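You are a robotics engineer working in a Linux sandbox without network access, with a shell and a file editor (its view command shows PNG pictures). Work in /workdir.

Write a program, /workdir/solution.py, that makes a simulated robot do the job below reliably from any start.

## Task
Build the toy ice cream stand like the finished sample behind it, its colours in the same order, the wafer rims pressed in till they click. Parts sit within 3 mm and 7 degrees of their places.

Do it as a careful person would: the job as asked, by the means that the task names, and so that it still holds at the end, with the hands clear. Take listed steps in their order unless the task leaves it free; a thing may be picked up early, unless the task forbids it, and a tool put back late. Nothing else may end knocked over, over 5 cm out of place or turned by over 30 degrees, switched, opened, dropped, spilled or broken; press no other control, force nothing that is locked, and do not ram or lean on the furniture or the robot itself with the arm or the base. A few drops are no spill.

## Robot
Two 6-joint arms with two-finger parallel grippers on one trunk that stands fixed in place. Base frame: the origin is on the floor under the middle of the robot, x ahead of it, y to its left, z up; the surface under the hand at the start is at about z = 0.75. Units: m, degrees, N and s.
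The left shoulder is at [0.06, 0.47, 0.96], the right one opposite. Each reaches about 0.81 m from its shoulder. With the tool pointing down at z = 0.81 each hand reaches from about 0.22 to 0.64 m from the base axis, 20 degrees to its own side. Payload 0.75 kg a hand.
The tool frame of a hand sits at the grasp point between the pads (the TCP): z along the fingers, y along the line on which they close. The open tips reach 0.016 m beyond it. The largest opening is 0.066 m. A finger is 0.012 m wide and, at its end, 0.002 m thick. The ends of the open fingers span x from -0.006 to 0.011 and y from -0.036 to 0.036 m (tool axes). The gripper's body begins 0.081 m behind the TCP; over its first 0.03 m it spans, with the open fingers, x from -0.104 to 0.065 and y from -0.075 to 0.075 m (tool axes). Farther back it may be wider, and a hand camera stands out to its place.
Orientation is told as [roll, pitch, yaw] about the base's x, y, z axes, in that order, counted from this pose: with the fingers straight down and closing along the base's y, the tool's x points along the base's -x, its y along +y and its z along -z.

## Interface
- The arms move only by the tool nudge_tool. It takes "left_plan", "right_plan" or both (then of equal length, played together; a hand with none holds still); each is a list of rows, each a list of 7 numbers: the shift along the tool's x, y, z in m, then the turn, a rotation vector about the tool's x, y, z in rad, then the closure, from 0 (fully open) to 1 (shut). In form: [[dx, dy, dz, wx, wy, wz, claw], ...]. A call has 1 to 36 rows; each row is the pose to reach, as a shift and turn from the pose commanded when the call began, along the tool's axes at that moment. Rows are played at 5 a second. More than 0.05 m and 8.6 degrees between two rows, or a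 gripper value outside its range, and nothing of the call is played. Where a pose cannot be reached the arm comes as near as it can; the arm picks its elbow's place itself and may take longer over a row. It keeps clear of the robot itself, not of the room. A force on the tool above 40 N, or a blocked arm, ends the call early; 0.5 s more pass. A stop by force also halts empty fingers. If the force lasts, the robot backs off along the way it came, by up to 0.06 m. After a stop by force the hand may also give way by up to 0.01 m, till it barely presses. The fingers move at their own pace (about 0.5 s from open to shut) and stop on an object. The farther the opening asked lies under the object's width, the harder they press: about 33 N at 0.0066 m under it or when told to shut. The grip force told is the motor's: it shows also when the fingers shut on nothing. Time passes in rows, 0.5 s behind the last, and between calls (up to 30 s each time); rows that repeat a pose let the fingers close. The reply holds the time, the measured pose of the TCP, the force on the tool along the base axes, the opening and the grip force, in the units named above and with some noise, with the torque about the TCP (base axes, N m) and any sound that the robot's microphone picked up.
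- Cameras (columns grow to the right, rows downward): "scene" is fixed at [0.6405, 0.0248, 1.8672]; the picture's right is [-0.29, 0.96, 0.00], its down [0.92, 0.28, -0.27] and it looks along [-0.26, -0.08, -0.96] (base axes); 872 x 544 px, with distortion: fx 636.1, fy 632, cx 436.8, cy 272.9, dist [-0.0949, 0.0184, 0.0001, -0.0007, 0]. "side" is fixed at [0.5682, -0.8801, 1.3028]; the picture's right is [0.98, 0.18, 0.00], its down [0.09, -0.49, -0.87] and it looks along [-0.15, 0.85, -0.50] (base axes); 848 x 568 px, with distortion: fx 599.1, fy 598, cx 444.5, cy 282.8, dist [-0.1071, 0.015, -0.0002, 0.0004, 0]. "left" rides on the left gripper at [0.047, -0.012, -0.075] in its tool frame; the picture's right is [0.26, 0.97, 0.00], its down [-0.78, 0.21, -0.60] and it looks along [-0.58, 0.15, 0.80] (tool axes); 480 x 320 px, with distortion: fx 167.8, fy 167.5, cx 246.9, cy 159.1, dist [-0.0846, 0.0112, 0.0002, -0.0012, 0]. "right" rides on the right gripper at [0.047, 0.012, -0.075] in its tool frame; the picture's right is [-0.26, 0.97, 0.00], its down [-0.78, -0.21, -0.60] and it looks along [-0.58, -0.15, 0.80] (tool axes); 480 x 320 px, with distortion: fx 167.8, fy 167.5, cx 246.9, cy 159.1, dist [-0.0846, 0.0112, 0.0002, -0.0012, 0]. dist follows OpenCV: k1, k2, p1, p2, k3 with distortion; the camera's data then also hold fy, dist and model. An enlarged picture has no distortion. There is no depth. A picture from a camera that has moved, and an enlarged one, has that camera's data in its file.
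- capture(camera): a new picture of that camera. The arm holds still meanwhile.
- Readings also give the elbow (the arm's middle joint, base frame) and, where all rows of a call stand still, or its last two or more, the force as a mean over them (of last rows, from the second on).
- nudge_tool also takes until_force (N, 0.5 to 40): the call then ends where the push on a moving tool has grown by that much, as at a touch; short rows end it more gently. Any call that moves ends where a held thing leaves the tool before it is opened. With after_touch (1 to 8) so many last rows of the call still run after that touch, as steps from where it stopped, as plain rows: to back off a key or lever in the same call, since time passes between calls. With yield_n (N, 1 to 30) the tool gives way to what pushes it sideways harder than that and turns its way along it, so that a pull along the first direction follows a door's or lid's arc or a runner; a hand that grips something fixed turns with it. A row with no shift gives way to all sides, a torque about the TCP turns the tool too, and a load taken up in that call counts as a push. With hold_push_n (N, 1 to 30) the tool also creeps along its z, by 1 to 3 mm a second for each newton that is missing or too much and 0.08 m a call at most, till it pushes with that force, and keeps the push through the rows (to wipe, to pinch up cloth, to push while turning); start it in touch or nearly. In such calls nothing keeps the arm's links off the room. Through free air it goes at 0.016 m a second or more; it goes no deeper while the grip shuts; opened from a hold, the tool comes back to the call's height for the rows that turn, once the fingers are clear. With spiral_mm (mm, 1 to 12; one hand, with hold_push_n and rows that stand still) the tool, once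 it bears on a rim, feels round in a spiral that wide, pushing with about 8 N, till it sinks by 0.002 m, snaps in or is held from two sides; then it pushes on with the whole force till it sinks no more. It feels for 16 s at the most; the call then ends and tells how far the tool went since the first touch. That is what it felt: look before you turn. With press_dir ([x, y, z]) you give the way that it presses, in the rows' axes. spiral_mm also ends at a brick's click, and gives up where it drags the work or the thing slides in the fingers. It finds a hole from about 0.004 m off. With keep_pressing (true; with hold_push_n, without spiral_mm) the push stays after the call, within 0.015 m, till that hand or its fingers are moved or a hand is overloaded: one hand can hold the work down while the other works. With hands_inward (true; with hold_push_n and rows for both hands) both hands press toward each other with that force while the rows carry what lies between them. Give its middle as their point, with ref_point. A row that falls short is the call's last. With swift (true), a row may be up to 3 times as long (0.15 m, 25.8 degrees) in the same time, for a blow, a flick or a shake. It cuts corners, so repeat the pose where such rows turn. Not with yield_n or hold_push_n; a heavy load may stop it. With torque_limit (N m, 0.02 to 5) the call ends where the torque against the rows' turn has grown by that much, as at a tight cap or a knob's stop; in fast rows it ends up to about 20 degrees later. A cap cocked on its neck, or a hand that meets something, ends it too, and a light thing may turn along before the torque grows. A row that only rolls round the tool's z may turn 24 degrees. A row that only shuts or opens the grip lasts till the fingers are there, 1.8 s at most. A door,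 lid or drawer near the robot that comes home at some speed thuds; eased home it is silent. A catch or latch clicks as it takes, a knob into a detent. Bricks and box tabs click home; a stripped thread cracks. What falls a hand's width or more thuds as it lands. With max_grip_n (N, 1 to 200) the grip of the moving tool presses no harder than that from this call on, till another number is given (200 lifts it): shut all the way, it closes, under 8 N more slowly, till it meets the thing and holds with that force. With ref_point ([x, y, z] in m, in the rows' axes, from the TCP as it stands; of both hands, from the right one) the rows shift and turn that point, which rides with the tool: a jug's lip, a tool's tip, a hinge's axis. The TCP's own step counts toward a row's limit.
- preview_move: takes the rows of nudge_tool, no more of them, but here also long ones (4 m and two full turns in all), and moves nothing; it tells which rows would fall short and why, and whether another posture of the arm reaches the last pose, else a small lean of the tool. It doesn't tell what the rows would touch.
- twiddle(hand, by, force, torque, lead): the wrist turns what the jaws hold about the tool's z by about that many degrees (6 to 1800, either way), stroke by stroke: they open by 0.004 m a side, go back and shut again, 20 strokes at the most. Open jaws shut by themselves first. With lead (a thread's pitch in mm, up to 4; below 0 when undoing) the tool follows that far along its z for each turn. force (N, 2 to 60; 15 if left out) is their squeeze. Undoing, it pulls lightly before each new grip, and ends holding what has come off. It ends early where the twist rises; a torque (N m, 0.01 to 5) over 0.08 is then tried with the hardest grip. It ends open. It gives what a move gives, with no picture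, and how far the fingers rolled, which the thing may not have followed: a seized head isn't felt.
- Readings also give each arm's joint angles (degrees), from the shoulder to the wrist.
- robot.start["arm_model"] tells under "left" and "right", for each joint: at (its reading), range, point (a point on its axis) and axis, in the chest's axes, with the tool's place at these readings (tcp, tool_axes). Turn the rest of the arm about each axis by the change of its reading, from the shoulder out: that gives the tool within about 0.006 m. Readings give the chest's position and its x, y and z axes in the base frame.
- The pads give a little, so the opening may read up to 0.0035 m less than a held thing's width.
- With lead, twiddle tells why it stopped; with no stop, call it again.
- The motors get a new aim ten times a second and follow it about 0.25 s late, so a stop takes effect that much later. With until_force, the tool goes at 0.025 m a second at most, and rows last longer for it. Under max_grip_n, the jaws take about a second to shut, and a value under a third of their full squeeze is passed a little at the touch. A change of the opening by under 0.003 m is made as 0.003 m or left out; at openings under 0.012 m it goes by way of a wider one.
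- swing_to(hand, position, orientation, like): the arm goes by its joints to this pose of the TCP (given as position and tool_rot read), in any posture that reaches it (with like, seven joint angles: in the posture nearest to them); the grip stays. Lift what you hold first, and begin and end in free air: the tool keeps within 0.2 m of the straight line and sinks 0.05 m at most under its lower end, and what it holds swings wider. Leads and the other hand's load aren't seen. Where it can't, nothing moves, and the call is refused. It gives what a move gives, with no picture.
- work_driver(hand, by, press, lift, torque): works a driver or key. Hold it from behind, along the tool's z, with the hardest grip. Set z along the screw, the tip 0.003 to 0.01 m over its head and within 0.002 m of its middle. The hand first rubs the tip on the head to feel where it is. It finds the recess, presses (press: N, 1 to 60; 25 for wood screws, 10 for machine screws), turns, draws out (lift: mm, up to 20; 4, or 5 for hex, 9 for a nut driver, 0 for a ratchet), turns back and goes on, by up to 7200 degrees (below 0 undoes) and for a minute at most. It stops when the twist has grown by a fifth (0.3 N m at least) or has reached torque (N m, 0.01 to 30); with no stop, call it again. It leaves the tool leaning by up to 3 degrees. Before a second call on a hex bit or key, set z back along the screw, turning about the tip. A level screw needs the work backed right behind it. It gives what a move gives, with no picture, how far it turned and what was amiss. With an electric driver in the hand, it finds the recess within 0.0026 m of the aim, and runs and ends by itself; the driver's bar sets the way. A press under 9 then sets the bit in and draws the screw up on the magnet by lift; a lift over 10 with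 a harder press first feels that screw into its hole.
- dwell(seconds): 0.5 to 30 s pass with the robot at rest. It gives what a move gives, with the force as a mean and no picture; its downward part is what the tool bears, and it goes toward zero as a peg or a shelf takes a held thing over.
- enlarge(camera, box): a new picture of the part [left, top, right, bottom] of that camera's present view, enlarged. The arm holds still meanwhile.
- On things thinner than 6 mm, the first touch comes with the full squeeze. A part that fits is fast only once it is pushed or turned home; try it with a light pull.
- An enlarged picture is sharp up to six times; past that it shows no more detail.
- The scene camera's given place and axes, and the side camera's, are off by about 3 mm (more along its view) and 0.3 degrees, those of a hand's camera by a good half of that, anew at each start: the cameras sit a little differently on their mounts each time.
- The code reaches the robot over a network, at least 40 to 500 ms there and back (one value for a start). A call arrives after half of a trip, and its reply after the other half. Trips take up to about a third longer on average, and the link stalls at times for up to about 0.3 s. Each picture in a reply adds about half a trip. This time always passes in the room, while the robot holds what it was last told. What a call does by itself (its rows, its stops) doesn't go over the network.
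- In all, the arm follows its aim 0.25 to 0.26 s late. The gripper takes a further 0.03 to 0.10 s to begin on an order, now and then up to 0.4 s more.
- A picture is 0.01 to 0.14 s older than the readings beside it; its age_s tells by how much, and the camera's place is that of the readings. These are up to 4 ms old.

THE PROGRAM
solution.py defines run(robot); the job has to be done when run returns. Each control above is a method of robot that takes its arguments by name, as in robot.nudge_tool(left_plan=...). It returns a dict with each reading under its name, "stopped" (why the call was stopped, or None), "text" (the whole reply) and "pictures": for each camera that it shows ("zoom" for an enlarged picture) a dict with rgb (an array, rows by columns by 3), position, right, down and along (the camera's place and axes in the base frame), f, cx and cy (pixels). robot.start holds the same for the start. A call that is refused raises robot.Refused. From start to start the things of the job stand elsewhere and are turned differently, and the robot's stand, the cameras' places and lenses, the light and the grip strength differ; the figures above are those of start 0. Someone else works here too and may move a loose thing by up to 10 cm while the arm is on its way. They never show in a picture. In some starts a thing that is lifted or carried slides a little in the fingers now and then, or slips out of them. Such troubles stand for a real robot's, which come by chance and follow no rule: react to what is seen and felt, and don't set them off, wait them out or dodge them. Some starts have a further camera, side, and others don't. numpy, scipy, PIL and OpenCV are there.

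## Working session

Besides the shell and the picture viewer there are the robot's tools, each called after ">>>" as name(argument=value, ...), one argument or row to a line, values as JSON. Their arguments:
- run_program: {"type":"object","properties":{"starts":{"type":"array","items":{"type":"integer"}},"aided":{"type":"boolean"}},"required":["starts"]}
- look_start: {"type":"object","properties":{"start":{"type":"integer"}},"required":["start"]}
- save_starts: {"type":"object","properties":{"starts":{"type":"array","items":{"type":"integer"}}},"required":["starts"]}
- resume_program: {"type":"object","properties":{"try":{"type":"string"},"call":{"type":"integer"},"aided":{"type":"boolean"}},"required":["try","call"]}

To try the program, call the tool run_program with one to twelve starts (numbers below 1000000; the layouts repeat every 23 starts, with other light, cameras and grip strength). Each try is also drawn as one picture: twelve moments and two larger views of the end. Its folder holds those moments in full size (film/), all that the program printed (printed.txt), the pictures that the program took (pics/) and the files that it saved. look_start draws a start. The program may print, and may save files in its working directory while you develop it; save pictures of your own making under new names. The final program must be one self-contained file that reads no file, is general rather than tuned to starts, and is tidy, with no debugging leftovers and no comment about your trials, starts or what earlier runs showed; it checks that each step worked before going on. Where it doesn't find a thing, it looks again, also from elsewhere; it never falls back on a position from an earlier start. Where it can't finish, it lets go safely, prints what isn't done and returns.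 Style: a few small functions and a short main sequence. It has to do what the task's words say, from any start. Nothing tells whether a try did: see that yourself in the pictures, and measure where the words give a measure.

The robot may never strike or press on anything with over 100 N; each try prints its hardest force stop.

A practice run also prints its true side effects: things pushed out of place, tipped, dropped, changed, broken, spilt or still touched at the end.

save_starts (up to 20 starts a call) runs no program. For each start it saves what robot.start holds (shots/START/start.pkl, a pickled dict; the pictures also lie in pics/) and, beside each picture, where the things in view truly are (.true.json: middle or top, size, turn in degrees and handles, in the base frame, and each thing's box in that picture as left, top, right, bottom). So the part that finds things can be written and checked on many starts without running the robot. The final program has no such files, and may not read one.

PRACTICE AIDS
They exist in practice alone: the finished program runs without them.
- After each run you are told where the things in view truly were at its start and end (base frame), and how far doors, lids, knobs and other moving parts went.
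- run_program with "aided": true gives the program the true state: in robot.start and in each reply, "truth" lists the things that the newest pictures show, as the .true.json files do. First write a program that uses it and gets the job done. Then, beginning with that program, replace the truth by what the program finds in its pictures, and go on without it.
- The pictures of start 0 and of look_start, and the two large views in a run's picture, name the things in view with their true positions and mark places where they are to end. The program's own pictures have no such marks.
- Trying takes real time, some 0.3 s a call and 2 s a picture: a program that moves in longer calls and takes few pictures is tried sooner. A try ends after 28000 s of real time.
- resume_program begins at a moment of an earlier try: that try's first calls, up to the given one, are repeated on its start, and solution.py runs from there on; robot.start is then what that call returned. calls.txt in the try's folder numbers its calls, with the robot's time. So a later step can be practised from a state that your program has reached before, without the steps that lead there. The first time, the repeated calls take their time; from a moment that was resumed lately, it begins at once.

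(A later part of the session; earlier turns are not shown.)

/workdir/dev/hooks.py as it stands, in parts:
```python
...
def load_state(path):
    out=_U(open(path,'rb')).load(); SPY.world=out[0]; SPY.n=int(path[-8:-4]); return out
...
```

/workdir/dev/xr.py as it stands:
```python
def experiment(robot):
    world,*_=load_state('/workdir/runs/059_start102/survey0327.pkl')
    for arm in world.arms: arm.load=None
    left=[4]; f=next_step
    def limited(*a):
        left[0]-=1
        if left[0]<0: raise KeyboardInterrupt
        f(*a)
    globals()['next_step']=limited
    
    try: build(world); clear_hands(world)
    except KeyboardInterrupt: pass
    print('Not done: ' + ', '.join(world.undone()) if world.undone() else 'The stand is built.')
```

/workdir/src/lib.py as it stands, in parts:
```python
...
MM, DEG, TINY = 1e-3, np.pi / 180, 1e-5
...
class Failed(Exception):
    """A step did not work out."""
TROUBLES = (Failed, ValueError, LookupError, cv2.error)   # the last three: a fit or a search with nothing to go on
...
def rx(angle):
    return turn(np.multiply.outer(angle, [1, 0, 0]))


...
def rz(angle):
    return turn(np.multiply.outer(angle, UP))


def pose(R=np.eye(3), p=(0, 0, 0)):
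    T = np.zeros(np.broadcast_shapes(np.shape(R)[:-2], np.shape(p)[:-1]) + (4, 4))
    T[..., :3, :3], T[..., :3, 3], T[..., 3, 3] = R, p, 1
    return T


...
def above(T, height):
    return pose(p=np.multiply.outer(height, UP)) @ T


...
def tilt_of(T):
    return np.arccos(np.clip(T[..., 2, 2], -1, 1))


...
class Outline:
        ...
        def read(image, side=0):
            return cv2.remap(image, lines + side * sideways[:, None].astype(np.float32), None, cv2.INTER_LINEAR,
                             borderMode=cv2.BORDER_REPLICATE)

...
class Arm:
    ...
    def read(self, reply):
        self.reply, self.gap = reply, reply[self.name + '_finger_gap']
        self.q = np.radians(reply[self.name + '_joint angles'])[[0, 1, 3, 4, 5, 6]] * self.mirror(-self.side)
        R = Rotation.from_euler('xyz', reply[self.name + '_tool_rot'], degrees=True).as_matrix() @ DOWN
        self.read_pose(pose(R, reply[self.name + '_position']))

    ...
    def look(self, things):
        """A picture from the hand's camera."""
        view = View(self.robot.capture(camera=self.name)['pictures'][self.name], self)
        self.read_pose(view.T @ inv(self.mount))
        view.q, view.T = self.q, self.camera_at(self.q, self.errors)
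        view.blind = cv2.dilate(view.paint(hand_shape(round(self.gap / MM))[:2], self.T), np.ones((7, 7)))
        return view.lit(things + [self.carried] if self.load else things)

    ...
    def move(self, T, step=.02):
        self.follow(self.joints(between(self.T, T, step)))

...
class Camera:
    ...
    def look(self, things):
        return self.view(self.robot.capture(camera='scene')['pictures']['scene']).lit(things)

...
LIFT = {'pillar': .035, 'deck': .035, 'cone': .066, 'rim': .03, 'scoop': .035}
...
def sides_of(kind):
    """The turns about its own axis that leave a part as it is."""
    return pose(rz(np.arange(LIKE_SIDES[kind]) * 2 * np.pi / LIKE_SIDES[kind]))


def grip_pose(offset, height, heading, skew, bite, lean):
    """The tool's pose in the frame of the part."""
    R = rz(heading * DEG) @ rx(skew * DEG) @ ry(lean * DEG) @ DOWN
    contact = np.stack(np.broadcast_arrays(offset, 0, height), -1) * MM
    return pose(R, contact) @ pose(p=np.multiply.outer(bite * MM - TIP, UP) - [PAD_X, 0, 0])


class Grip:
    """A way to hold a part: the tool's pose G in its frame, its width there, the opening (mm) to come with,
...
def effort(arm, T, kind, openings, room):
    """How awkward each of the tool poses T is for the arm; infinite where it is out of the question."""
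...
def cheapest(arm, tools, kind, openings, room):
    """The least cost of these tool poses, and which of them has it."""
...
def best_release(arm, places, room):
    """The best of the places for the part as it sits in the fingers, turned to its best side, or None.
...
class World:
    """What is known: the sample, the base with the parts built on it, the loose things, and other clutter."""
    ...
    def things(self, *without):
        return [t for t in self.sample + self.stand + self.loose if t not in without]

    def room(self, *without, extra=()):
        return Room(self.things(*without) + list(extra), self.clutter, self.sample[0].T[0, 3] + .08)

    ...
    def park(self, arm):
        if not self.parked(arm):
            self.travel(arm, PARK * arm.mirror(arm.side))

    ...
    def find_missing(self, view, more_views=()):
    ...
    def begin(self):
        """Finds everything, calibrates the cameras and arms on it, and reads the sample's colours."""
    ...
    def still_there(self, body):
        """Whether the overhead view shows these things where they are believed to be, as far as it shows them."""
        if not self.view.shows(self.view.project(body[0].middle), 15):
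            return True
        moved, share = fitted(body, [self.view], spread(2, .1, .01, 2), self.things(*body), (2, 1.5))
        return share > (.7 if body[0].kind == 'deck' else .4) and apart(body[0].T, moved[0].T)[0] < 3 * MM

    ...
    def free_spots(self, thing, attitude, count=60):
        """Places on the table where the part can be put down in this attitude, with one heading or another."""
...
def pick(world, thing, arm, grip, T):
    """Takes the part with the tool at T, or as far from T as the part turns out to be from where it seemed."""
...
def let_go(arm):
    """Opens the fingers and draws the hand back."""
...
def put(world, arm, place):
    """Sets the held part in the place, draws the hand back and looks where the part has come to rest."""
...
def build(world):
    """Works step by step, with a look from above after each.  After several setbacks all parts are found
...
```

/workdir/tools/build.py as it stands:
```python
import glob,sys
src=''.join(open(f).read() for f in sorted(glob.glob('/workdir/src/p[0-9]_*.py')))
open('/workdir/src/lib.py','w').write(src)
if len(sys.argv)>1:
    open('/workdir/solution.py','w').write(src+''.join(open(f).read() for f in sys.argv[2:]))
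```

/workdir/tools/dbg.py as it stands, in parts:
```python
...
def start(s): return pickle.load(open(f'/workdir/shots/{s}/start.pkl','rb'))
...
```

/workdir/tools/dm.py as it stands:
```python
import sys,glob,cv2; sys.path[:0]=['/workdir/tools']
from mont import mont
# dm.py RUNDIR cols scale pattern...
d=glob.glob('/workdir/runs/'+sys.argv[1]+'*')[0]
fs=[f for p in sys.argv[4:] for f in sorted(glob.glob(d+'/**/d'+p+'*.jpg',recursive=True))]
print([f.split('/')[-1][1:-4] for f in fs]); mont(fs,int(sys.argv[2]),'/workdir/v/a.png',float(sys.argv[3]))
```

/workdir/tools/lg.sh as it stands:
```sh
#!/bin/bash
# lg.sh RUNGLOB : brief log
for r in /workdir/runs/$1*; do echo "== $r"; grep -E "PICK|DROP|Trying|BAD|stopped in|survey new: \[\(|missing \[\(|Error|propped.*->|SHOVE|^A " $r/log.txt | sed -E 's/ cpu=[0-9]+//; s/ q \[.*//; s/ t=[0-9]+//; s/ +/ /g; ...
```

```bash
cd /workdir; tools/lg.sh 067_start218 150 | head -40; grep -n -A32 -m1 "PICK cone" runs/067_start218/log.txt | cut -c1-200
```

```text
== /workdir/runs/067_start218
#66 PICK cone brown [636.7 32.1 769.9] tilt 56 left IMPROV [ 0. 69. 24.7 13.9 10. -10.3] tool 45
 #82 {'max_grip_n': 15} stopped in row 2 (left hand): the held thing left the tool; the commanded pose is now the measured one stopped in row 2 (left 
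Trying again: the fingers did not get the cone
 #126 survey new: [('cone', [689.0, 28.0, 762.0], 72)] missing []
#126 PICK pillar red [ 658. -126.8 790. ] tilt 0 right usual [ 0 48 0 0 9 -40] tool 40
#154 PICK pillar red [331.9 -50.8 790.2] tilt 0 left usual [ 0 48 0 0 9 -20] tool 20
#188 PICK pillar red [ 287. -212.2 790.1] tilt 0 right usual [ 0 48 0 0 9 -10] tool 10
#221 PICK deck teal [423.6 -54.4 755. ] tilt 0 right usual [ 0 5 0 0 -1 30] tool 30
 #248 refit base [-0. 0. 0.][ 0. -0. -0.] share 0.00 BAD ERR[-1.2 -1.1 -0.1] 0.0 -0.1
 #254 refit base [-0. 0. 0.][ 0. -0. -0.] share 0.09 BAD ERR[-1.2 -1.1 -0.1] 0.0 -0.1
#256 PICK cone brown [624.9 218.3 761.6] tilt 71 left IMPROV [ 0. 69. -5.9 10.6 6.1 -65. ] tool 30
 #269 {} stopped in row 4 (left hand): the held thing left the tool; the commanded pose is now the measured one stopped in row 4 (left hand): the held
Trying again: the left arm was stopped: stopped in row 4 (left hand): the held thing left the tool; the commanded pose is now the measured one
 #324 survey new: [('cone', [303.0, 381.0, 762.0], 72), ('rim', [575.0, 231.0, 759.0], 0)] missing []
#324 PICK cone brown [303. 381.1 762.4] tilt 72 left usual [ 0 69 30 0 10 -70] tool 2
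#352 PICK cone brown [304.7 231.9 771.8] tilt 55 left usual [ 0 69 0 0 10 -30] tool 30
#380 PICK rim tan [357.5 245. 758.5] tilt 0 left usual [ 0. 12.7 0. 0. 8. 40. ] tool 40
#439 PICK rim tan [498.6 405.9 758.5] tilt 0 left usual [ 0. 12.7 0. 0. 8. -30. ] tool 30
 propped rim 2 edges 0.60 ERR[1.7 0.4 0.7] 0.0 0.5 -> 0.89 ERR[ 0.4 -0.6 2.2] 1.1 0.4 cpu 0.4
#484 PICK scoop pink [ 649.9 -441.6 775.8] tilt 0 right usual [ 0 26 0 0 7 -40] tool 40
 propped scoop 3 edges 0.54 ERR[-0.4 -1.9 -0.1] 0.0 - -> 0.72 ERR[ 0.2 -0.5 -0.9] 0.2 - cpu 0.5
#515 PICK scoop green [ 432.4 -357.2 775.8] tilt 0 right usual [ 0 26 0 0 7 -30] tool 30
Trying again: no part that is needed is found within reach
Trying again: no part that is needed is found within reach
Trying again: no part that is needed is found within reach
 #596 survey new: [('scoop', [505.0, -243.0, 776.0], 0), ('cone', [689.0, 28.0, 761.0], 72), ('rim', [575.0, 231.0, 759.0], 0)] missing []
Trying again: no part that is needed is found within reach
Trying again: no part that is needed is found within reach
 #642 survey new: [('scoop', [505.0, -243.0, 776.0], 0), ('cone', [689.0, 28.0, 762.0], 72), ('rim', [575.0, 231.0, 759.0], 0)] missing []
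Trying again: no part that is needed is found within reach
Trying again: no part that is needed is found within reach
 #688 survey new: [('scoop', [505.0, -243.0, 776.0], 0), ('cone', [689.0, 28.0, 761.0], 71), ('rim', [575.0, 231.0, 759.0], 0)] missing []
Trying again: no part that is needed is found within reach
      TRUE base [0.556, -0.028, 0.758] -97.0 de(-0,1,73;0,0) pi(-108,-0,44;0,0) pi(108,0,44;0,0) co(-68,1,61;0,0) sc(-69,1,117;11,0) co(-0,1,61;0,0) sc(-0,1,117;-5,0) ri(-68,1,96;0,0) ri(-0,1,96;0,0)
8:#66 t=116 cpu=82 PICK cone brown [636.7  32.1 769.9] tilt 56 left IMPROV [  0.   69.   24.7  13.9  10.  -10.3] w 52.4 tool 45 q [-44.7  63.9  46.7  38.9  35.1 120.9]
9-   #71 refit cone [-0.  -0.  -0.2][ 0.1  0.  -0.1] share 1.00   ERR[-0.3  0.3 -0.3] -0.3 -
10-      settle [-21.4   6.6  20.3][-0.  -0.  -0.5] [2.4 3.4 0.6][0.1 0.1 0.3] [ 0.8 -0.6  0.9][-0.1 -0.1 -0.1]
11-   #74 refit cone [-0.  -0.  -0.4][-0.  -0.   0.1] share 1.00   ERR[-0.3  0.3 -0.7] -0.3 -
12-      settle [-0.6  1.6  2.9][-0.1  0.2 -0.1] [ 2.  -0.8  1.4][-0.1 -0.4  0.2] [-0.1  1.  -4. ][ 0.3 -0.  -0.1] [-0.5  0.7 -2.3][0.2 0.4 0.3] [ 0.3  0.1 -1.8][ 0.1 -0.1  0. ] [-0.6  0.5 -3. ][0.1 0
13-   #81 shut (7,) 50.9
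14-      #82 {'max_grip_n': 15} stopped in row 2 (left hand): the held thing left the tool; the commanded pose is now the measured one stopped in row 2 (left hand): the held thing left the tool; the c
15-   #82 shut (15,) 21.4
16-Trying again: the fingers did not get the cone
17-   #126 survey new: [('cone', [689.0, 28.0, 762.0], 72)] missing []
18-      TRUE base [0.558, -0.029, 0.758] -98.0
19-#126 t=302 cpu=98 PICK pillar red [ 658.  -126.8  790. ] tilt 0 right usual [  0  48   0   0   9 -40] w 23.8 tool 40 q [ 28.1  56.8  55.9  12.3  27.6 -16.3]
20-   #130 refit pillar [-0.   0.2  0. ][ 0.  0. -0.] share 0.86   ERR[-0.2 -0.2  0. ] 0.0 -0.4
21-   #132 refit pillar [-0.1  0.1  0. ][ 0.   0.  -0.8] share 0.86   ERR[-0.3 -0.1  0. ] 0.0 -1.2
22-   #135 shut (7,) 23.5
23-   #136 shut (200,) 22.8
24-   #138 in_hand gap 22.8/23.8 [-1.2 -0.8  0.7][ 0.  -0.7 -0.4] share 0.98  ERR[-0.   0.8 -0.1] -0.7 0.5
25-#138 PUT None [330.  -48.2 750. ]
26-   #143 in_hand gap 22.8/23.8 [ 0.5  0.1 -1.2][-0.  -0.8  0.1] share 0.97  ERR[-0.5  0.1  0.9] 0.0 -0.1
27-   #143 lower q [  42.4   41.1   79.1   40.7   71.  -112.2] tool 40
28-      #144 at [ 1.3  1.  17.4][ 0.3 -0.1 -0. ] F [0.5 0.1 1.4]
29-      #145 at [ 0.7  0.6 17.3][ 0.2 -0.   0.1] F [ 3.5  3.2 -0.8]
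30-      #146 at [0.9 0.6 1.2][ 0.4 -0.1  0.1] F [-3.5 -3.   5.7]
31-   #147 in_hand gap 22.8/23.8 [0.1 0.  0.2][0.  0.8 0. ] share 0.98  ERR[-0.2  0.6  0.7] -1.3 -0.1
32-   sits_at True [ 0.7 -1.   0.8][-0.2 -0.7 -0. ]
33-   #153 refit pillar [ 0.6 -1.5 -0.6][ 0.3  0.8 -0.3] share 0.89   ERR[-0.  -0.1  0.1] 0.1 -0.4
34-   #154 survey new: [] missing []
35-      TRUE base [0.558, -0.029, 0.758] -98.0
36-#154 t=359 cpu=107 PICK pillar red [331.9 -50.8 790.2] tilt 0 left usual [  0  48   0   0   9 -20] w 23.8 tool 20 q [-57.7  48.7  65.3 -16.4  52.4  49.7]
37-   #158 refit pillar [0.1 0.  0.1][-0.  0.  0.] share 0.92   ERR[ 0.  -0.1  0.2] 0.1 -0.4
38-   #160 refit pillar [0.1 0.  0.1][-0.   0.  -0.1] share 0.92   ERR[ 0.1 -0.1  0.2] 0.1 -0.5
39-   #163 shut (7,) 23.5
40-   #164 shut (200,) 22.8
```

```bash
cd /workdir && cat > tools/t_cones.py <<'E'
import glob,re,collections
rows=[]
for r in sorted(glob.glob('runs/04[6-9]_*')+glob.glob('runs/0[5-9]?_*')):
    try: t=open(r+'/log.txt').read()
    except: continue
    for b in re.split(r'\n(?=#\d+ t=\d+ cpu=\d+ PICK)',t)[1:]:
        m=re.match(r'#(\d+) .*PICK cone brown \[(.*?)\] tilt (\d+) (\w+) (\w+) \[(.*?)\] w ([\d.]+) tool (\d+)',b)
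        if not m: continue
        b=re.split(r'survey new',b)[0]
        sh=re.findall(r'shut \((\d+),\) ([\d.]+)',b)
        if not sh: continue
        ih=re.findall(r'in_hand gap ([\d.]+)/[\d.]+ \[(.*?)\]\[(.*?)\]',b)
        sw=max([abs(float(x[2].split()[1])) for x in ih] or [0])
        tr=re.findall(r'Trying again: (.*)',b)
        out='DROP' if 'DROP' in b else 'LOST' if 'left the tool' in b or 'did not get' in b or 'not in the fingers' in b else tr[0][:25] if tr else 'ok'
        rows.append((m[5],[float(x) for x in m[6].split()][1:],int(m[3]),float(m[7]),[float(s[1]) for s in sh[:2]],sw,out,r[5:]+'#'+m[1]))
c=collections.defaultdict(collections.Counter)
for u,f,tilt,w,sh,sw,out,n in rows:
    if u=='usual': c[tuple(f[:2])][out+('/swing' if sw>12 else '')]+=1
for k in c: print(k,dict(c[k]))
for x in sorted(rows,key=lambda x:x[1][0]):
    if x[0]!='usual' or x[6] not in('ok','DROP'): print(x[0][0],*x[1:])
E
python tools/t_cones.py
```

```text
(69.0, 30.0) {'ok': 176, 'ok/swing': 3, 'DROP': 5, 'the cone does not sit in ': 8, 'the cone cannot be put in/swing': 3, 'LOST': 2}
(45.0, 30.0) {'ok': 12}
(45.0, 0.0) {'ok/swing': 2, 'LOST': 2, 'ok': 1}
(25.0, 30.0) {'ok': 11}
(69.0, 0.0) {'ok': 11, 'LOST': 2, 'the cone does not sit in ': 10, 'DROP': 1}
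I [16.4, -21.1, 5.2, 2.4, 74.3] 71 18.8 [20.0, 19.6] 0.7 ok 061_start108#67
I [24.6, -25.7, 4.2, 4.9, -72.5] 72 25.6 [21.1, 20.6] 0.8 ok 057_start95#255
I [24.6, -21.1, 4.3, 3.8, 71.0] 71 25.7 [23.9, 23.4] 0.4 ok 066_start210#180
I [25.2, -24.2, 3.1, 4.5, -71.8] 72 25.5 [23.4, 23.0] 0.9 ok 063_start118#296
I [28.4, 13.7, 0.6, 10.0, -147.6] 180 27.2 [30.1, 29.2] 8.9 ok 058_start99#353
I [31.1, 24.3, 1.2, 3.8, 73.6] 68 29.9 [30.8, 30.4] 0.2 ok 061_start107#520
I [38.3, 24.2, -1.6, 4.2, 79.0] 68 35.3 [35.3, 34.7] 0.5 ok 049_start84#179
u [45.0, 0.0, 0.0, 7.0, -140.0] 180 31.4 [37.8, 37.1] 0 LOST 049_start76#299
u [45.0, 0.0, 0.0, 7.0, -140.0] 180 31.4 [37.4, 36.7] 0 LOST 049_start76#314
I [52.8, -11.9, -6.8, 2.0, -110.8] 72 38.7 [37.1, 36.3] 2.3 ok 067_start217#66
I [53.4, -10.1, -6.0, 2.0, -109.9] 72 38.9 [41.5, 40.8] 1.3 ok 056_start79#65
I [53.7, -9.5, -9.1, 2.1, -110.0] 72 40.1 [38.0, 37.0] 5.9 ok 059_start102#67
I [56.6, -15.9, 14.9, 7.5, -82.3] 72 50.0 [47.4, 41.0] 1.9 ok 056_start85#65
I [59.8, -17.4, 3.5, 9.3, 89.0] 76 51.3 [50.2, 49.0] 0.2 ok 066_start211#456
I [60.6, -15.7, 6.6, 9.9, 91.3] 72 51.0 [49.2, 48.5] 0.3 ok 058_start96#228
I [64.8, 8.4, -2.9, 4.4, -105.6] 71 49.5 [48.2, 47.3] 0.7 ok 051_start70#514
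I [65.8, 18.5, 14.9, 9.1, -102.8] 71 51.2 [48.9, 48.1] 0.6 ok 051_start69#301
I [66.4, 14.8, 15.0, 9.0, -97.2] 72 50.5 [48.4, 47.2] 1.0 ok 057_start92#168
I [67.4, 12.6, -1.2, 9.8, -74.6] 71 51.8 [49.0, 48.2] 1.2 ok 051_start71#361
I [68.0, 11.2, -0.3, 10.0, -73.5] 72 51.4 [48.5, 47.5] 0.7 ok 063_start117#295
I [68.1, 11.2, 2.3, 9.8, -79.7] 74 51.4 [46.7, 46.0] 1.5 ok 057_start94#319
I [68.3, 0.9, -9.2, 7.5, 70.4] 72 47.2 [46.2, 45.3] 0.5 ok 055_start80#239
I [69.0, 11.9, -0.4, 6.0, 78.9] 72 51.1 [49.4, 45.0] 0.4 ok 046_start12#85
I [69.0, 15.8, -1.2, 8.2, -79.0] 71 52.5 [51.1, 50.1] 1.8 ok 049_start81#115
u [69.0, 30.0, 0.0, 10.0, 40.0] 71 54.0 [54.0, 53.2] 0.3 the cone does not sit in  051_start69#430
u [69.0, 30.0, 0.0, 10.0, -40.0] 71 54.0 [53.7, 52.9] 98.6 the cone cannot be put in 051_start69#523
u [69.0, 30.0, 0.0, 10.0, -40.0] 71 54.0 [54.0, 53.2] 0.5 the cone does not sit in  051_start69#660
u [69.0, 0.0, 0.0, 10.0, -30.0] 1 47.5 [4.3, 3.5] 0 LOST 051_start69#694
u [69.0, 0.0, 0.0, 10.0, 30.0] 77 47.5 [46.7, 45.9] 0.5 the cone does not sit in  051_start69#762
u [69.0, 0.0, 0.0, 10.0, -50.0] 62 47.5 [46.6, 46.1] 0.6 the cone does not sit in  051_start70#544
u [69.0, 30.0, 0.0, 10.0, 40.0] 71 54.0 [52.0, 51.5] 0.7 the cone does not sit in  051_start70#574
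u [69.0, 30.0, 0.0, 10.0, -30.0] 72 54.0 [52.6, 51.8] 1.1 the cone does not sit in  051_start70#603
u [69.0, 0.0, 0.0, 10.0, 30.0] 2 47.5 [46.6, 46.1] 0.2 the cone does not sit in  051_start70#680
u [69.0, 0.0, 0.0, 10.0, 20.0] 2 47.5 [46.6, 45.5] 0.3 the cone does not sit in  051_start70#712
u [69.0, 0.0, 0.0, 10.0, -30.0] 2 47.5 [46.8, 45.9] 0.4 the cone does not sit in  051_start70#789
u [69.0, 0.0, 0.0, 10.0, -30.0] 3 47.5 [46.6, 45.5] 1.7 the cone does not sit in  051_start70#818
u [69.0, 0.0, 0.0, 10.0, 30.0] 2 47.5 [47.0, 45.9] 0.3 the cone does not sit in  051_start70#890
u [69.0, 30.0, 0.0, 10.0, -50.0] 72 54.0 [53.8, 52.9] 1.2 the cone does not sit in  051_start72#495
u [69.0, 30.0, 0.0, 10.0, -30.0] 72 54.0 [54.3, 53.2] 2.6 the cone does not sit in  051_start72#524
u [69.0, 0.0, 0.0, 10.0, 30.0] 0 47.5 [46.8, 45.6] 1.3 the cone does not sit in  051_start72#600
u [69.0, 30.0, 0.0, 10.0, -30.0] 71 54.0 [53.5, 52.4] 3.2 the cone does not sit in  051_start72#635
u [69.0, 0.0, 0.0, 10.0, -40.0] 0 47.5 [46.8, 45.4] 0.8 the cone does not sit in  051_start72#712
u [69.0, 0.0, 0.0, 10.0, -40.0] 1 47.5 [7.0, 7.0] 0 LOST 051_start72#743
u [69.0, 0.0, 0.0, 10.0, 30.0] 1 47.5 [47.0, 45.9] 0.4 the cone does not sit in  051_start72#808
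I [69.0, 25.9, -12.3, 10.0, 7.4] 56 52.7 [52.2, 51.1] 3.0 ok 055_start80#66
I [69.0, -7.5, -7.1, 10.0, -59.0] 72 49.7 [47.5, 46.4] 2.4 ok 056_start88#104
u [69.0, 30.0, 0.0, 10.0, -60.0] 71 54.0 [53.4, 52.4] 1.1 the cone does not sit in  058_start68#275
u [69.0, 30.0, 0.0, 10.0, 60.0] 72 54.0 [52.4, 51.6] 79.6 the cone cannot be put in 059_start100#462
I [69.0, -29.7, -10.4, 9.4, 8.0] 56 53.1 [52.2, 51.4] 0.6 ok 059_start103#68
I [69.0, -3.2, 5.7, 5.5, -64.2] 72 48.2 [47.0, 46.1] 0.6 ok 059_start103#614
I [69.0, 7.7, -2.9, 9.2, 79.2] 71 50.4 [47.4, 46.8] 1.5 LOST 059_start104#94
I [69.0, -6.6, -4.5, 9.1, -67.9] 71 49.9 [48.4, 47.1] 0.6 DROP 059_start104#570
u [69.0, 30.0, 0.0, 10.0, -70.0] 72 54.0 [54.0, 53.3] 0.7 LOST 061_start108#604
I [69.0, -7.8, -9.8, 10.0, -53.0] 71 49.1 [47.0, 46.1] 0.6 ok 062_start111#67
I [69.0, -4.2, 6.3, 5.1, -63.2] 71 48.4 [47.2, 46.2] 14.1 ok 063_start115#177
u [69.0, 30.0, 0.0, 10.0, -40.0] 72 54.0 [54.0, 53.2] 0 LOST 066_start211#523
u [69.0, 30.0, 0.0, 10.0, -40.0] 71 54.0 [53.2, 52.4] 43.9 the cone cannot be put in 066_start213#436
I [69.0, 24.7, 13.9, 10.0, -10.3] 56 52.4 [50.9, 21.4] 0 LOST 067_start218#66
I [69.0, -5.9, 10.6, 6.1, -65.0] 71 48.2 [46.6, 45.1] 0 LOST 067_start218#256
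I [69.0, 8.9, -0.4, 8.2, 81.2] 72 50.4 [48.6, 47.0] 1.9 ok 067_start219#137
```

```bash
cd /workdir && ls runs/067_start218/d00[6-9]* runs/067_start218/d02[56]*; cat tools/resume.sh; cat dev/x9.py | head -30; python tools/dm.py 067_start218 2 0.7 0071 0074 0260 0262
```

```text
runs/067_start218/d0066_survey.jpg
runs/067_start218/d0071_refit_cone.jpg
runs/067_start218/d0074_refit_cone.jpg
runs/067_start218/d0254_refit_base.jpg
runs/067_start218/d0254_refit_deck.jpg
runs/067_start218/d0256_survey.jpg
runs/067_start218/d0262_refit_cone.jpg
runs/067_start218/d0264_refit_cone.jpg
#!/bin/bash
# resume.sh STATEFILE [STEPS] : solution.py continues the job from a saved survey state (for at most STEPS picks)
cat > /workdir/dev/xr.py <<F
def experiment(robot):
    world,*_=load_state('/workdir/runs/$1')
    for arm in world.arms: arm.load=None
    left=[${2:-99}]; f=next_step
    def limited(*a):
        left[0]-=1
        if left[0]<0: raise KeyboardInterrupt
        f(*a)
    globals()['next_step']=limited
    $3
    try: build(world); clear_hands(world)
    except KeyboardInterrupt: pass
    print('Not done: ' + ', '.join(world.undone()) if world.undone() else 'The stand is built.')
F
cd /workdir && python tools/build.py x dev/hooks.py dev/xr.py
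def experiment(robot):
    world,*_=load_state(sorted(glob.glob('/workdir/runs/047_start49/survey*.pkl'))[0])
    for k in range(2):
        world.survey()
        rim=[t for t in world.loose if t.kind=='rim' and tilt_of(t.T)<.2][k]
        spots=world.free_spots(rim,np.eye(3))
        goals=[Place(None,resting('rim',p.T[:3,:3]@rx(99*DEG)@rz(30*DEG),rim.at(p.T).middle,TABLE+10*MM)) for p in spots]
        c,m=route(world.arms,rim,goals,[],world.room(rim),0); print('A flip cost',c)
        if not m: continue
        try:
            pick(world,*m[:4]); put(world,m[1],m[4])
        except Failed as e: print('Trying',e)
        clear_hands(world)
    world.survey(); save_state('flipped')
    for k in range(5):
        odd=[t for t in world.loose if t.kind=='rim' and tilt_of(t.T)>.3]
        print('A odd',[(t.middle*1000,round(tilt_of(t.T)/DEG)) for t in odd],[t['tilt'] for t in SPY.truth if t['name']=='wafer rim'])
        if not odd: break
        m=set_aside(world,odd[0],0)
        if not m: print('A stuck'); break
        try:
            pick(world,*m[:4]); put(world,m[1],m[4])
        except Failed as e: print('Trying',e)
        clear_hands(world); world.survey()
['0071_refit_cone', '0074_refit_cone', '0262_refit_cone']
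```

View /workdir/v/a.png

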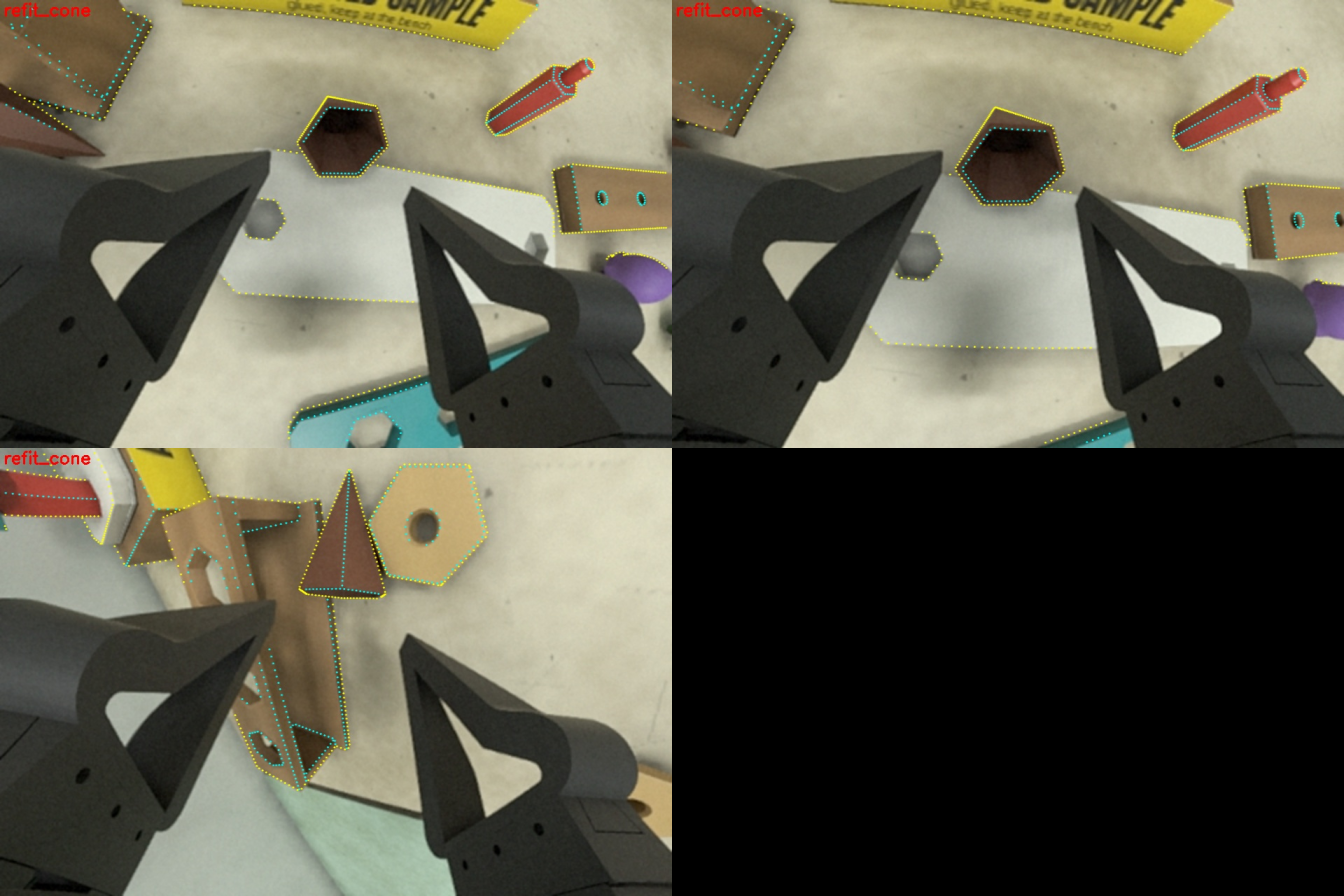

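```bash
cd /workdir && cat > tools/repick.sh <<'E'
#!/bin/bash
# repick.sh RUN/pickNNNN.pkl 'python tweak' : redo that pick and go on for one step
cat > /workdir/dev/xr.py <<F
def experiment(robot):
    world,thing,arm,grip,T=load_state('/workdir/runs/$1')
    $2
    try:
        pick(world,thing,arm,grip,T); put(world,arm,best_release(arm,world.free_spots(thing,rx(71.7*DEG)),world.room()))
    except Failed as e: print('Trying',e)
F
cd /workdir && python tools/build.py x dev/hooks.py dev/xr.py
E
chmod +x tools/repick.sh; tools/repick.sh 067_start218/pick0066.pkl 'grip.force=7'
```

```text
(no output)
```

>>> resume_program(
  try="067_start218",
  call=66,
  aided=true,
)

```text
start 218: the program ran to its end; ended at 201 s after 31 calls; force stops 0; side effects: none; picture: runs/068_start218/film.png
truly, at the start (base frame, m): stand base middle [0.558, -0.029, 0.758], turned -98.0 degrees; cone deck middle [0.428, -0.056, 0.755], turned -84.0 degrees; stand pillar middle [0.662, -0.128, 0.79], turned 158.0 degrees; stand pillar middle [0.291, -0.213, 0.79], turned 77.0 degrees; wafer cone middle [0.309, 0.231, 0.771], turned 51.0 degrees; ice cream scoop middle [0.653, -0.443, 0.776], turned -54.0 degrees; wafer cone middle [0.629, 0.216, 0.762], turned 135.0 degrees; ice cream scoop middle [0.436, -0.359, 0.776], turned -26.0 degrees; wafer cone middle [0.641, 0.03, 0.77], turned -89.0 degrees; ice cream scoop middle [0.509, -0.245, 0.776], turned 43.0 degrees; wafer rim middle [0.503, 0.404, 0.758], turned 35.0 degrees; wafer rim middle [0.362, 0.244, 0.758], turned -91.0 degrees; wafer rim middle [0.586, 0.231, 0.758], turned -86.0 degrees
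truly, at the end (base frame, m): stand base middle [0.558, -0.029, 0.758], turned -98.0 degrees; cone deck middle [0.428, -0.056, 0.755], turned -84.0 degrees; stand pillar middle [0.662, -0.128, 0.79], turned 158.0 degrees; stand pillar middle [0.291, -0.213, 0.79], turned 77.0 degrees; wafer cone middle [0.309, 0.231, 0.771], turned 51.0 degrees; ice cream scoop middle [0.653, -0.443, 0.776], turned -54.0 degrees; wafer cone middle [0.629, 0.216, 0.762], turned 135.0 degrees; ice cream scoop middle [0.436, -0.359, 0.776], turned -26.0 degrees; wafer cone middle [0.43, 0.389, 0.762], turned 177.0 degrees; ice cream scoop middle [0.509, -0.245, 0.776], turned 43.0 degrees; wafer rim middle [0.503, 0.404, 0.758], turned 35.0 degrees; wafer rim middle [0.362, 0.244, 0.758], turned -91.0 degrees; wafer rim middle [0.586, 0.231, 0.758], turned -86.0 degrees; crocodile tail middle [0.374, -0.65, 0.77], turned -94.0 degrees; crocodile back middle [0.477, -0.64, 0.768], turned -88.0 degrees; wheel axle middle [0.357, -0.84, 0.772], turned -86.0 degrees

END calls 97 clock 200.5 cpu 2 MB 194
```

```bash
cd /workdir && cut -c1-230 runs/068_start218/log.txt | head -20; tools/repick.sh 067_start218/pick0066.pkl 'grip.force=15'
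```

```text
#66 t=0 cpu=1 PICK cone brown [636.7  32.1 769.9] tilt 56 left IMPROV [  0.   69.   24.7  13.9  10.  -10.3] w 52.4 tool 45 q [-44.7  63.9  46.7  38.9  35.1 120.9]
   #72 refit cone [-0.  -0.  -0.3][ 0.1  0.  -0.1] share 1.00   
   #74 refit cone [-0.   0.   0.4][ 0.1  0.  -0. ] share 1.00   
      settle [-1.   2.1  2.2][-0.   0.1  0.2] [0.7 1.4 0. ][ 0.1 -0.   0.2] [ 1.1 -1.   0.6][-0.3 -0.1 -0.1] [1.3 0.9 0.5][ 0.3 -0.1 -0.1] [-0.1  0.1 -0.6][-0.1  0.3  0. ]
   #80 shut (7,) 51.4
   #81 shut (7,) 51.4
   #83 in_hand gap 51.4/52.4 [-0.7 -0.2  1. ][-0.1  1.2  0.4] share 1.00  
#83 PUT None [421.3 370.8 770.8]
   #88 in_hand gap 50.9/52.4 [-1.   0.1 -1.5][ 3.1 -0.4 -2. ] share 1.00  
   #88 lower q [ 22.7  15.3 133.8 -72.1  58.8  30.1] tool 55
      #89 at [ 0.8  0.1 20.5][-0.1  0.4  0.3] F [-3.4  0.8  2.6]
      #90 at [ 0.4  1.1 -1.5][ 0.5  0.1 -0.1] F [-1.9 -0.8  2.4]
   #91 in_hand gap 50.9/52.4 [ 0.1  0.  -0.3][-0.3 -0.  -0. ] share 1.00  
   sits_at True [ 0.2  1.5 -1.4][ 0.6  0.3 -0. ]
   #97 refit cone [-0.  0.  0.][-0.  0.  0.] share 0.31 FAR BAD 
```

>>> resume_program(
  try="067_start218",
  call=66,
  aided=true,
)

```text
start 218: the program ran to its end; ended at 200 s after 29 calls; force stops 0; side effects: none; picture: runs/069_start218/film.png
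truly, at the start (base frame, m): stand base middle [0.558, -0.029, 0.758], turned -98.0 degrees; cone deck middle [0.428, -0.056, 0.755], turned -84.0 degrees; stand pillar middle [0.662, -0.128, 0.79], turned 158.0 degrees; stand pillar middle [0.291, -0.213, 0.79], turned 77.0 degrees; wafer cone middle [0.309, 0.231, 0.771], turned 51.0 degrees; ice cream scoop middle [0.653, -0.443, 0.776], turned -54.0 degrees; wafer cone middle [0.629, 0.216, 0.762], turned 135.0 degrees; ice cream scoop middle [0.436, -0.359, 0.776], turned -26.0 degrees; wafer cone middle [0.641, 0.03, 0.77], turned -89.0 degrees; ice cream scoop middle [0.509, -0.245, 0.776], turned 43.0 degrees; wafer rim middle [0.503, 0.404, 0.758], turned 35.0 degrees; wafer rim middle [0.362, 0.244, 0.758], turned -91.0 degrees; wafer rim middle [0.586, 0.231, 0.758], turned -86.0 degrees
truly, at the end (base frame, m): stand base middle [0.558, -0.029, 0.758], turned -98.0 degrees; cone deck middle [0.428, -0.056, 0.755], turned -84.0 degrees; stand pillar middle [0.662, -0.128, 0.79], turned 158.0 degrees; stand pillar middle [0.291, -0.213, 0.79], turned 77.0 degrees; wafer cone middle [0.309, 0.231, 0.771], turned 51.0 degrees; ice cream scoop middle [0.653, -0.443, 0.776], turned -54.0 degrees; wafer cone middle [0.629, 0.216, 0.762], turned 135.0 degrees; ice cream scoop middle [0.436, -0.359, 0.776], turned -26.0 degrees; wafer cone middle [0.424, 0.398, 0.762], turned 180.0 degrees; ice cream scoop middle [0.509, -0.245, 0.776], turned 43.0 degrees; wafer rim middle [0.503, 0.404, 0.758], turned 35.0 degrees; wafer rim middle [0.362, 0.244, 0.758], turned -91.0 degrees; wafer rim middle [0.586, 0.231, 0.758], turned -86.0 degrees; crocodile tail middle [0.374, -0.65, 0.77], turned -94.0 degrees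; crocodile back middle [0.477, -0.64, 0.768], turned -88.0 degrees; wheel axle middle [0.357, -0.84, 0.772], turned -86.0 degrees

END calls 95 clock 199.5 cpu 2 MB 194
```

```bash
cd /workdir && cat > dev/x13.py <<'E'
def experiment(robot):
    world=World(robot); world.begin(); rng=np.random.default_rng(int(robot.start['left_position'][2]*1e5)); out=[]
    def refind():
        for a in world.arms: a.load=None; world.park(a)
        world.view=world.camera.look(world.things()); world.loose=[t for t in world.loose if t.kind!='cone' or world.still_there([t])]; world.find_missing(world.view)
    for n in range(34):
        try:
            cones=[t for t in world.loose if t.kind=='cone' and 60<tilt_of(t.T)/DEG<80]; found=None
            for _ in range(4000):
                cone=cones[rng.integers(len(cones))]; arm=world.arms[rng.integers(2)]
                fig=np.array([0,rng.choice([69,69,rng.uniform(45,69)]),rng.uniform(-30,30),rng.uniform(6,18)*rng.choice([-1,1]),rng.uniform(4,10),rng.uniform(-115,115)])
                T=cone.T@sides_of('cone')[rng.integers(6)]
                if effort(arm,T[None]@grip_pose(*fig),'cone',50,world.room(cone))[0]>3: continue
                grip=Grip('cone',fig,0,False)
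                if grip.fits and cheapest(arm,T[None]@grip.G,'cone',grip.opening,world.room(cone))[0]<7: found=1; break
            if not found: break
            grip.force=7; gaps=[]
            try:
                pick(world,cone,arm,grip,T@grip.G); gaps.append(arm.gap); P=arm.T
                for force in (7,15):
                    arm.grip(0,force); arm.move(above(P,.04)@pose(rz(25*DEG))); arm.move(P); arm.read(SPY.dwell(seconds=4)); gaps.append(arm.gap)
                    if arm.gap<.015: raise Failed('gone')
                arm.move(above(P,-LIFT['cone']+.004)); res='ok'
            except Failed as e: res='LOST '+str(e)[:40]
            out.append(f'G {fig[1:]} w {grip.width*1000:.1f} {np.array(gaps)*1000} {res}'); print(out[-1])
            arm.grip(grip.opening*MM); arm.load=None; let_go(arm)
            if cone in world.loose: world.loose.remove(cone)
            refind()
        except TROUBLES as e: print('Trying',e); refind()
E
python tools/build.py x dev/hooks.py dev/x13.py
```

```text
(no output)
```

>>> run_program(
  starts=[218,7,76],
  aided=true,
)

```text
start 218: the program ran to its end; ended at 416 s after 222 calls; force stops 0; side effects: none; picture: runs/070_start218/film.png
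truly, at the start (base frame, m): stand base middle [0.558, -0.029, 0.758], turned -98.0 degrees; cone deck middle [0.428, -0.056, 0.755], turned -84.0 degrees; stand pillar middle [0.662, -0.128, 0.79], turned 158.0 degrees; stand pillar middle [0.291, -0.213, 0.79], turned 77.0 degrees; wafer cone middle [0.309, 0.231, 0.771], turned 51.0 degrees; ice cream scoop middle [0.653, -0.443, 0.776], turned -54.0 degrees; wafer cone middle [0.629, 0.216, 0.762], turned 135.0 degrees; ice cream scoop middle [0.436, -0.359, 0.776], turned -26.0 degrees; wafer cone middle [0.641, 0.03, 0.77], turned -89.0 degrees; ice cream scoop middle [0.509, -0.245, 0.776], turned 43.0 degrees; wafer rim middle [0.503, 0.404, 0.758], turned 35.0 degrees; wafer rim middle [0.362, 0.244, 0.758], turned -91.0 degrees; wafer rim middle [0.586, 0.231, 0.758], turned -86.0 degrees
truly, at the end (base frame, m): stand base middle [0.558, -0.029, 0.758], turned -98.0 degrees; cone deck middle [0.428, -0.056, 0.755], turned -84.0 degrees; stand pillar middle [0.662, -0.128, 0.79], turned 158.0 degrees; stand pillar middle [0.291, -0.213, 0.79], turned 77.0 degrees; wafer cone middle [0.309, 0.231, 0.771], turned 51.0 degrees; ice cream scoop middle [0.653, -0.443, 0.776], turned -54.0 degrees; wafer cone middle [0.65, 0.213, 0.763], turned 126.0 degrees; ice cream scoop middle [0.436, -0.359, 0.776], turned -26.0 degrees; wafer cone middle [0.641, 0.03, 0.77], turned -89.0 degrees; ice cream scoop middle [0.509, -0.245, 0.776], turned 43.0 degrees; wafer rim middle [0.503, 0.404, 0.758], turned 35.0 degrees; wafer rim middle [0.362, 0.244, 0.758], turned -91.0 degrees; wafer rim middle [0.575, 0.229, 0.758], turned -71.0 degrees; crocodile tail middle [0.374, -0.65, 0.77], turned -94.0 degrees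; crocodile back middle [0.477, -0.64, 0.768], turned -88.0 degrees; wheel axle middle [0.357, -0.84, 0.772], turned -86.0 degrees

END calls 222 clock 415.5 cpu 57 MB 545

start 7: the program ran to its end; ended at 1271 s after 653 calls; force stops 0; side effects: none; picture: runs/070_start7/film.png
truly, at the start (base frame, m): stand base middle [0.457, 0.1, 0.758], turned -90.0 degrees; cone deck middle [0.303, 0.129, 0.755], turned -87.0 degrees; stand pillar middle [0.559, 0.224, 0.79], turned 106.0 degrees; stand pillar middle [0.55, -0.045, 0.79], turned 178.0 degrees; wafer cone middle [0.428, 0.174, 0.778], turned 11.0 degrees; ice cream scoop middle [0.355, -0.234, 0.776], turned 108.0 degrees; wafer cone middle [0.199, 0.181, 0.785], turned -46.0 degrees; ice cream scoop middle [0.335, -0.34, 0.776], turned -66.0 degrees; wafer cone middle [0.594, 0.045, 0.762], turned -145.0 degrees; ice cream scoop middle [0.38, -0.085, 0.776], turned -138.0 degrees; wafer rim middle [0.387, 0.496, 0.758], turned -57.0 degrees; wafer rim middle [0.335, 0.4, 0.758], turned -89.0 degrees; wafer rim middle [0.389, 0.29, 0.758], turned -90.0 degrees; wooden cone stand middle [0.487, 0.4, 0.783], turned -90.0 degrees; crocodile head middle [0.473, -0.55, 0.768], turned -85.0 degrees; crocodile back middle [0.377, -0.54, 0.768], turned -88.0 degrees
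truly, at the end (base frame, m): stand base middle [0.457, 0.1, 0.758], turned -90.0 degrees; cone deck middle [0.303, 0.129, 0.755], turned -87.0 degrees; stand pillar middle [0.559, 0.224, 0.79], turned 106.0 degrees; stand pillar middle [0.55, -0.045, 0.79], turned 178.0 degrees; wafer cone middle [0.469, 0.158, 0.778], turned 131.0 degrees; ice cream scoop middle [0.355, -0.234, 0.776], turned 108.0 degrees; wafer cone middle [0.199, 0.181, 0.785], turned -46.0 degrees; ice cream scoop middle [0.335, -0.34, 0.776], turned -66.0 degrees; wafer cone middle [0.585, 0.015, 0.762], turned -161.0 degrees; ice cream scoop middle [0.38, -0.085, 0.776], turned -138.0 degrees; wafer rim middle [0.387, 0.496, 0.758], turned -57.0 degrees; wafer rim middle [0.335, 0.4, 0.758], turned -89.0 degrees; wafer rim middle [0.389, 0.29, 0.758], turned -90.0 degrees; crocodile tail middle [0.274, -0.55, 0.77], turned -94.0 degrees; crocodile back middle [0.377, -0.54, 0.768], turned -88.0 degrees; wheel axle middle [0.257, -0.74, 0.772], turned -86.0 degrees

END calls 653 clock 1269.4 cpu 83 MB 549

start 76: the program ran to its end; ended at 1644 s after 984 calls; force stops 0; side effects: none; picture: runs/070_start76/film.png
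truly, at the start (base frame, m): stand base middle [0.457, 0.1, 0.758], turned -90.0 degrees; cone deck middle [0.303, 0.129, 0.755], turned -87.0 degrees; stand pillar middle [0.559, 0.224, 0.79], turned 106.0 degrees; stand pillar middle [0.55, -0.045, 0.79], turned 178.0 degrees; wafer cone middle [0.428, 0.174, 0.778], turned 11.0 degrees; ice cream scoop middle [0.355, -0.234, 0.776], turned 108.0 degrees; wafer cone middle [0.199, 0.181, 0.785], turned -46.0 degrees; ice cream scoop middle [0.335, -0.34, 0.776], turned -66.0 degrees; wafer cone middle [0.594, 0.045, 0.762], turned -145.0 degrees; ice cream scoop middle [0.38, -0.085, 0.776], turned -138.0 degrees; wafer rim middle [0.387, 0.496, 0.758], turned -57.0 degrees; wafer rim middle [0.335, 0.4, 0.758], turned -89.0 degrees; wafer rim middle [0.389, 0.29, 0.758], turned -90.0 degrees; crocodile back middle [0.377, -0.54, 0.768], turned -88.0 degrees; crocodile head middle [0.473, -0.55, 0.768], turned -85.0 degrees; crocodile tail middle [0.274, -0.55, 0.77], turned -94.0 degrees
truly, at the end (base frame, m): stand base middle [0.459, 0.1, 0.758], turned -90.0 degrees; cone deck middle [0.302, 0.129, 0.755], turned -87.0 degrees; stand pillar middle [0.559, 0.224, 0.79], turned 106.0 degrees; stand pillar middle [0.55, -0.045, 0.79], turned 178.0 degrees; wafer cone middle [0.37, 0.033, 0.762], turned 97.0 degrees; ice cream scoop middle [0.355, -0.234, 0.776], turned 108.0 degrees; wafer cone middle [0.199, 0.181, 0.785], turned -46.0 degrees; ice cream scoop middle [0.335, -0.34, 0.776], turned -66.0 degrees; wafer cone middle [0.596, 0.035, 0.762], turned -171.0 degrees; ice cream scoop middle [0.38, -0.085, 0.776], turned -138.0 degrees; wafer rim middle [0.387, 0.496, 0.758], turned -57.0 degrees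; wafer rim middle [0.335, 0.4, 0.758], turned -89.0 degrees; wafer rim middle [0.389, 0.29, 0.758], turned -90.0 degrees; crocodile tail middle [0.274, -0.55, 0.77], turned -94.0 degrees; crocodile back middle [0.377, -0.54, 0.768], turned -88.0 degrees; wheel axle middle [0.257, -0.74, 0.772], turned -86.0 degrees

END calls 984 clock 1644.0 cpu 102 MB 548
```

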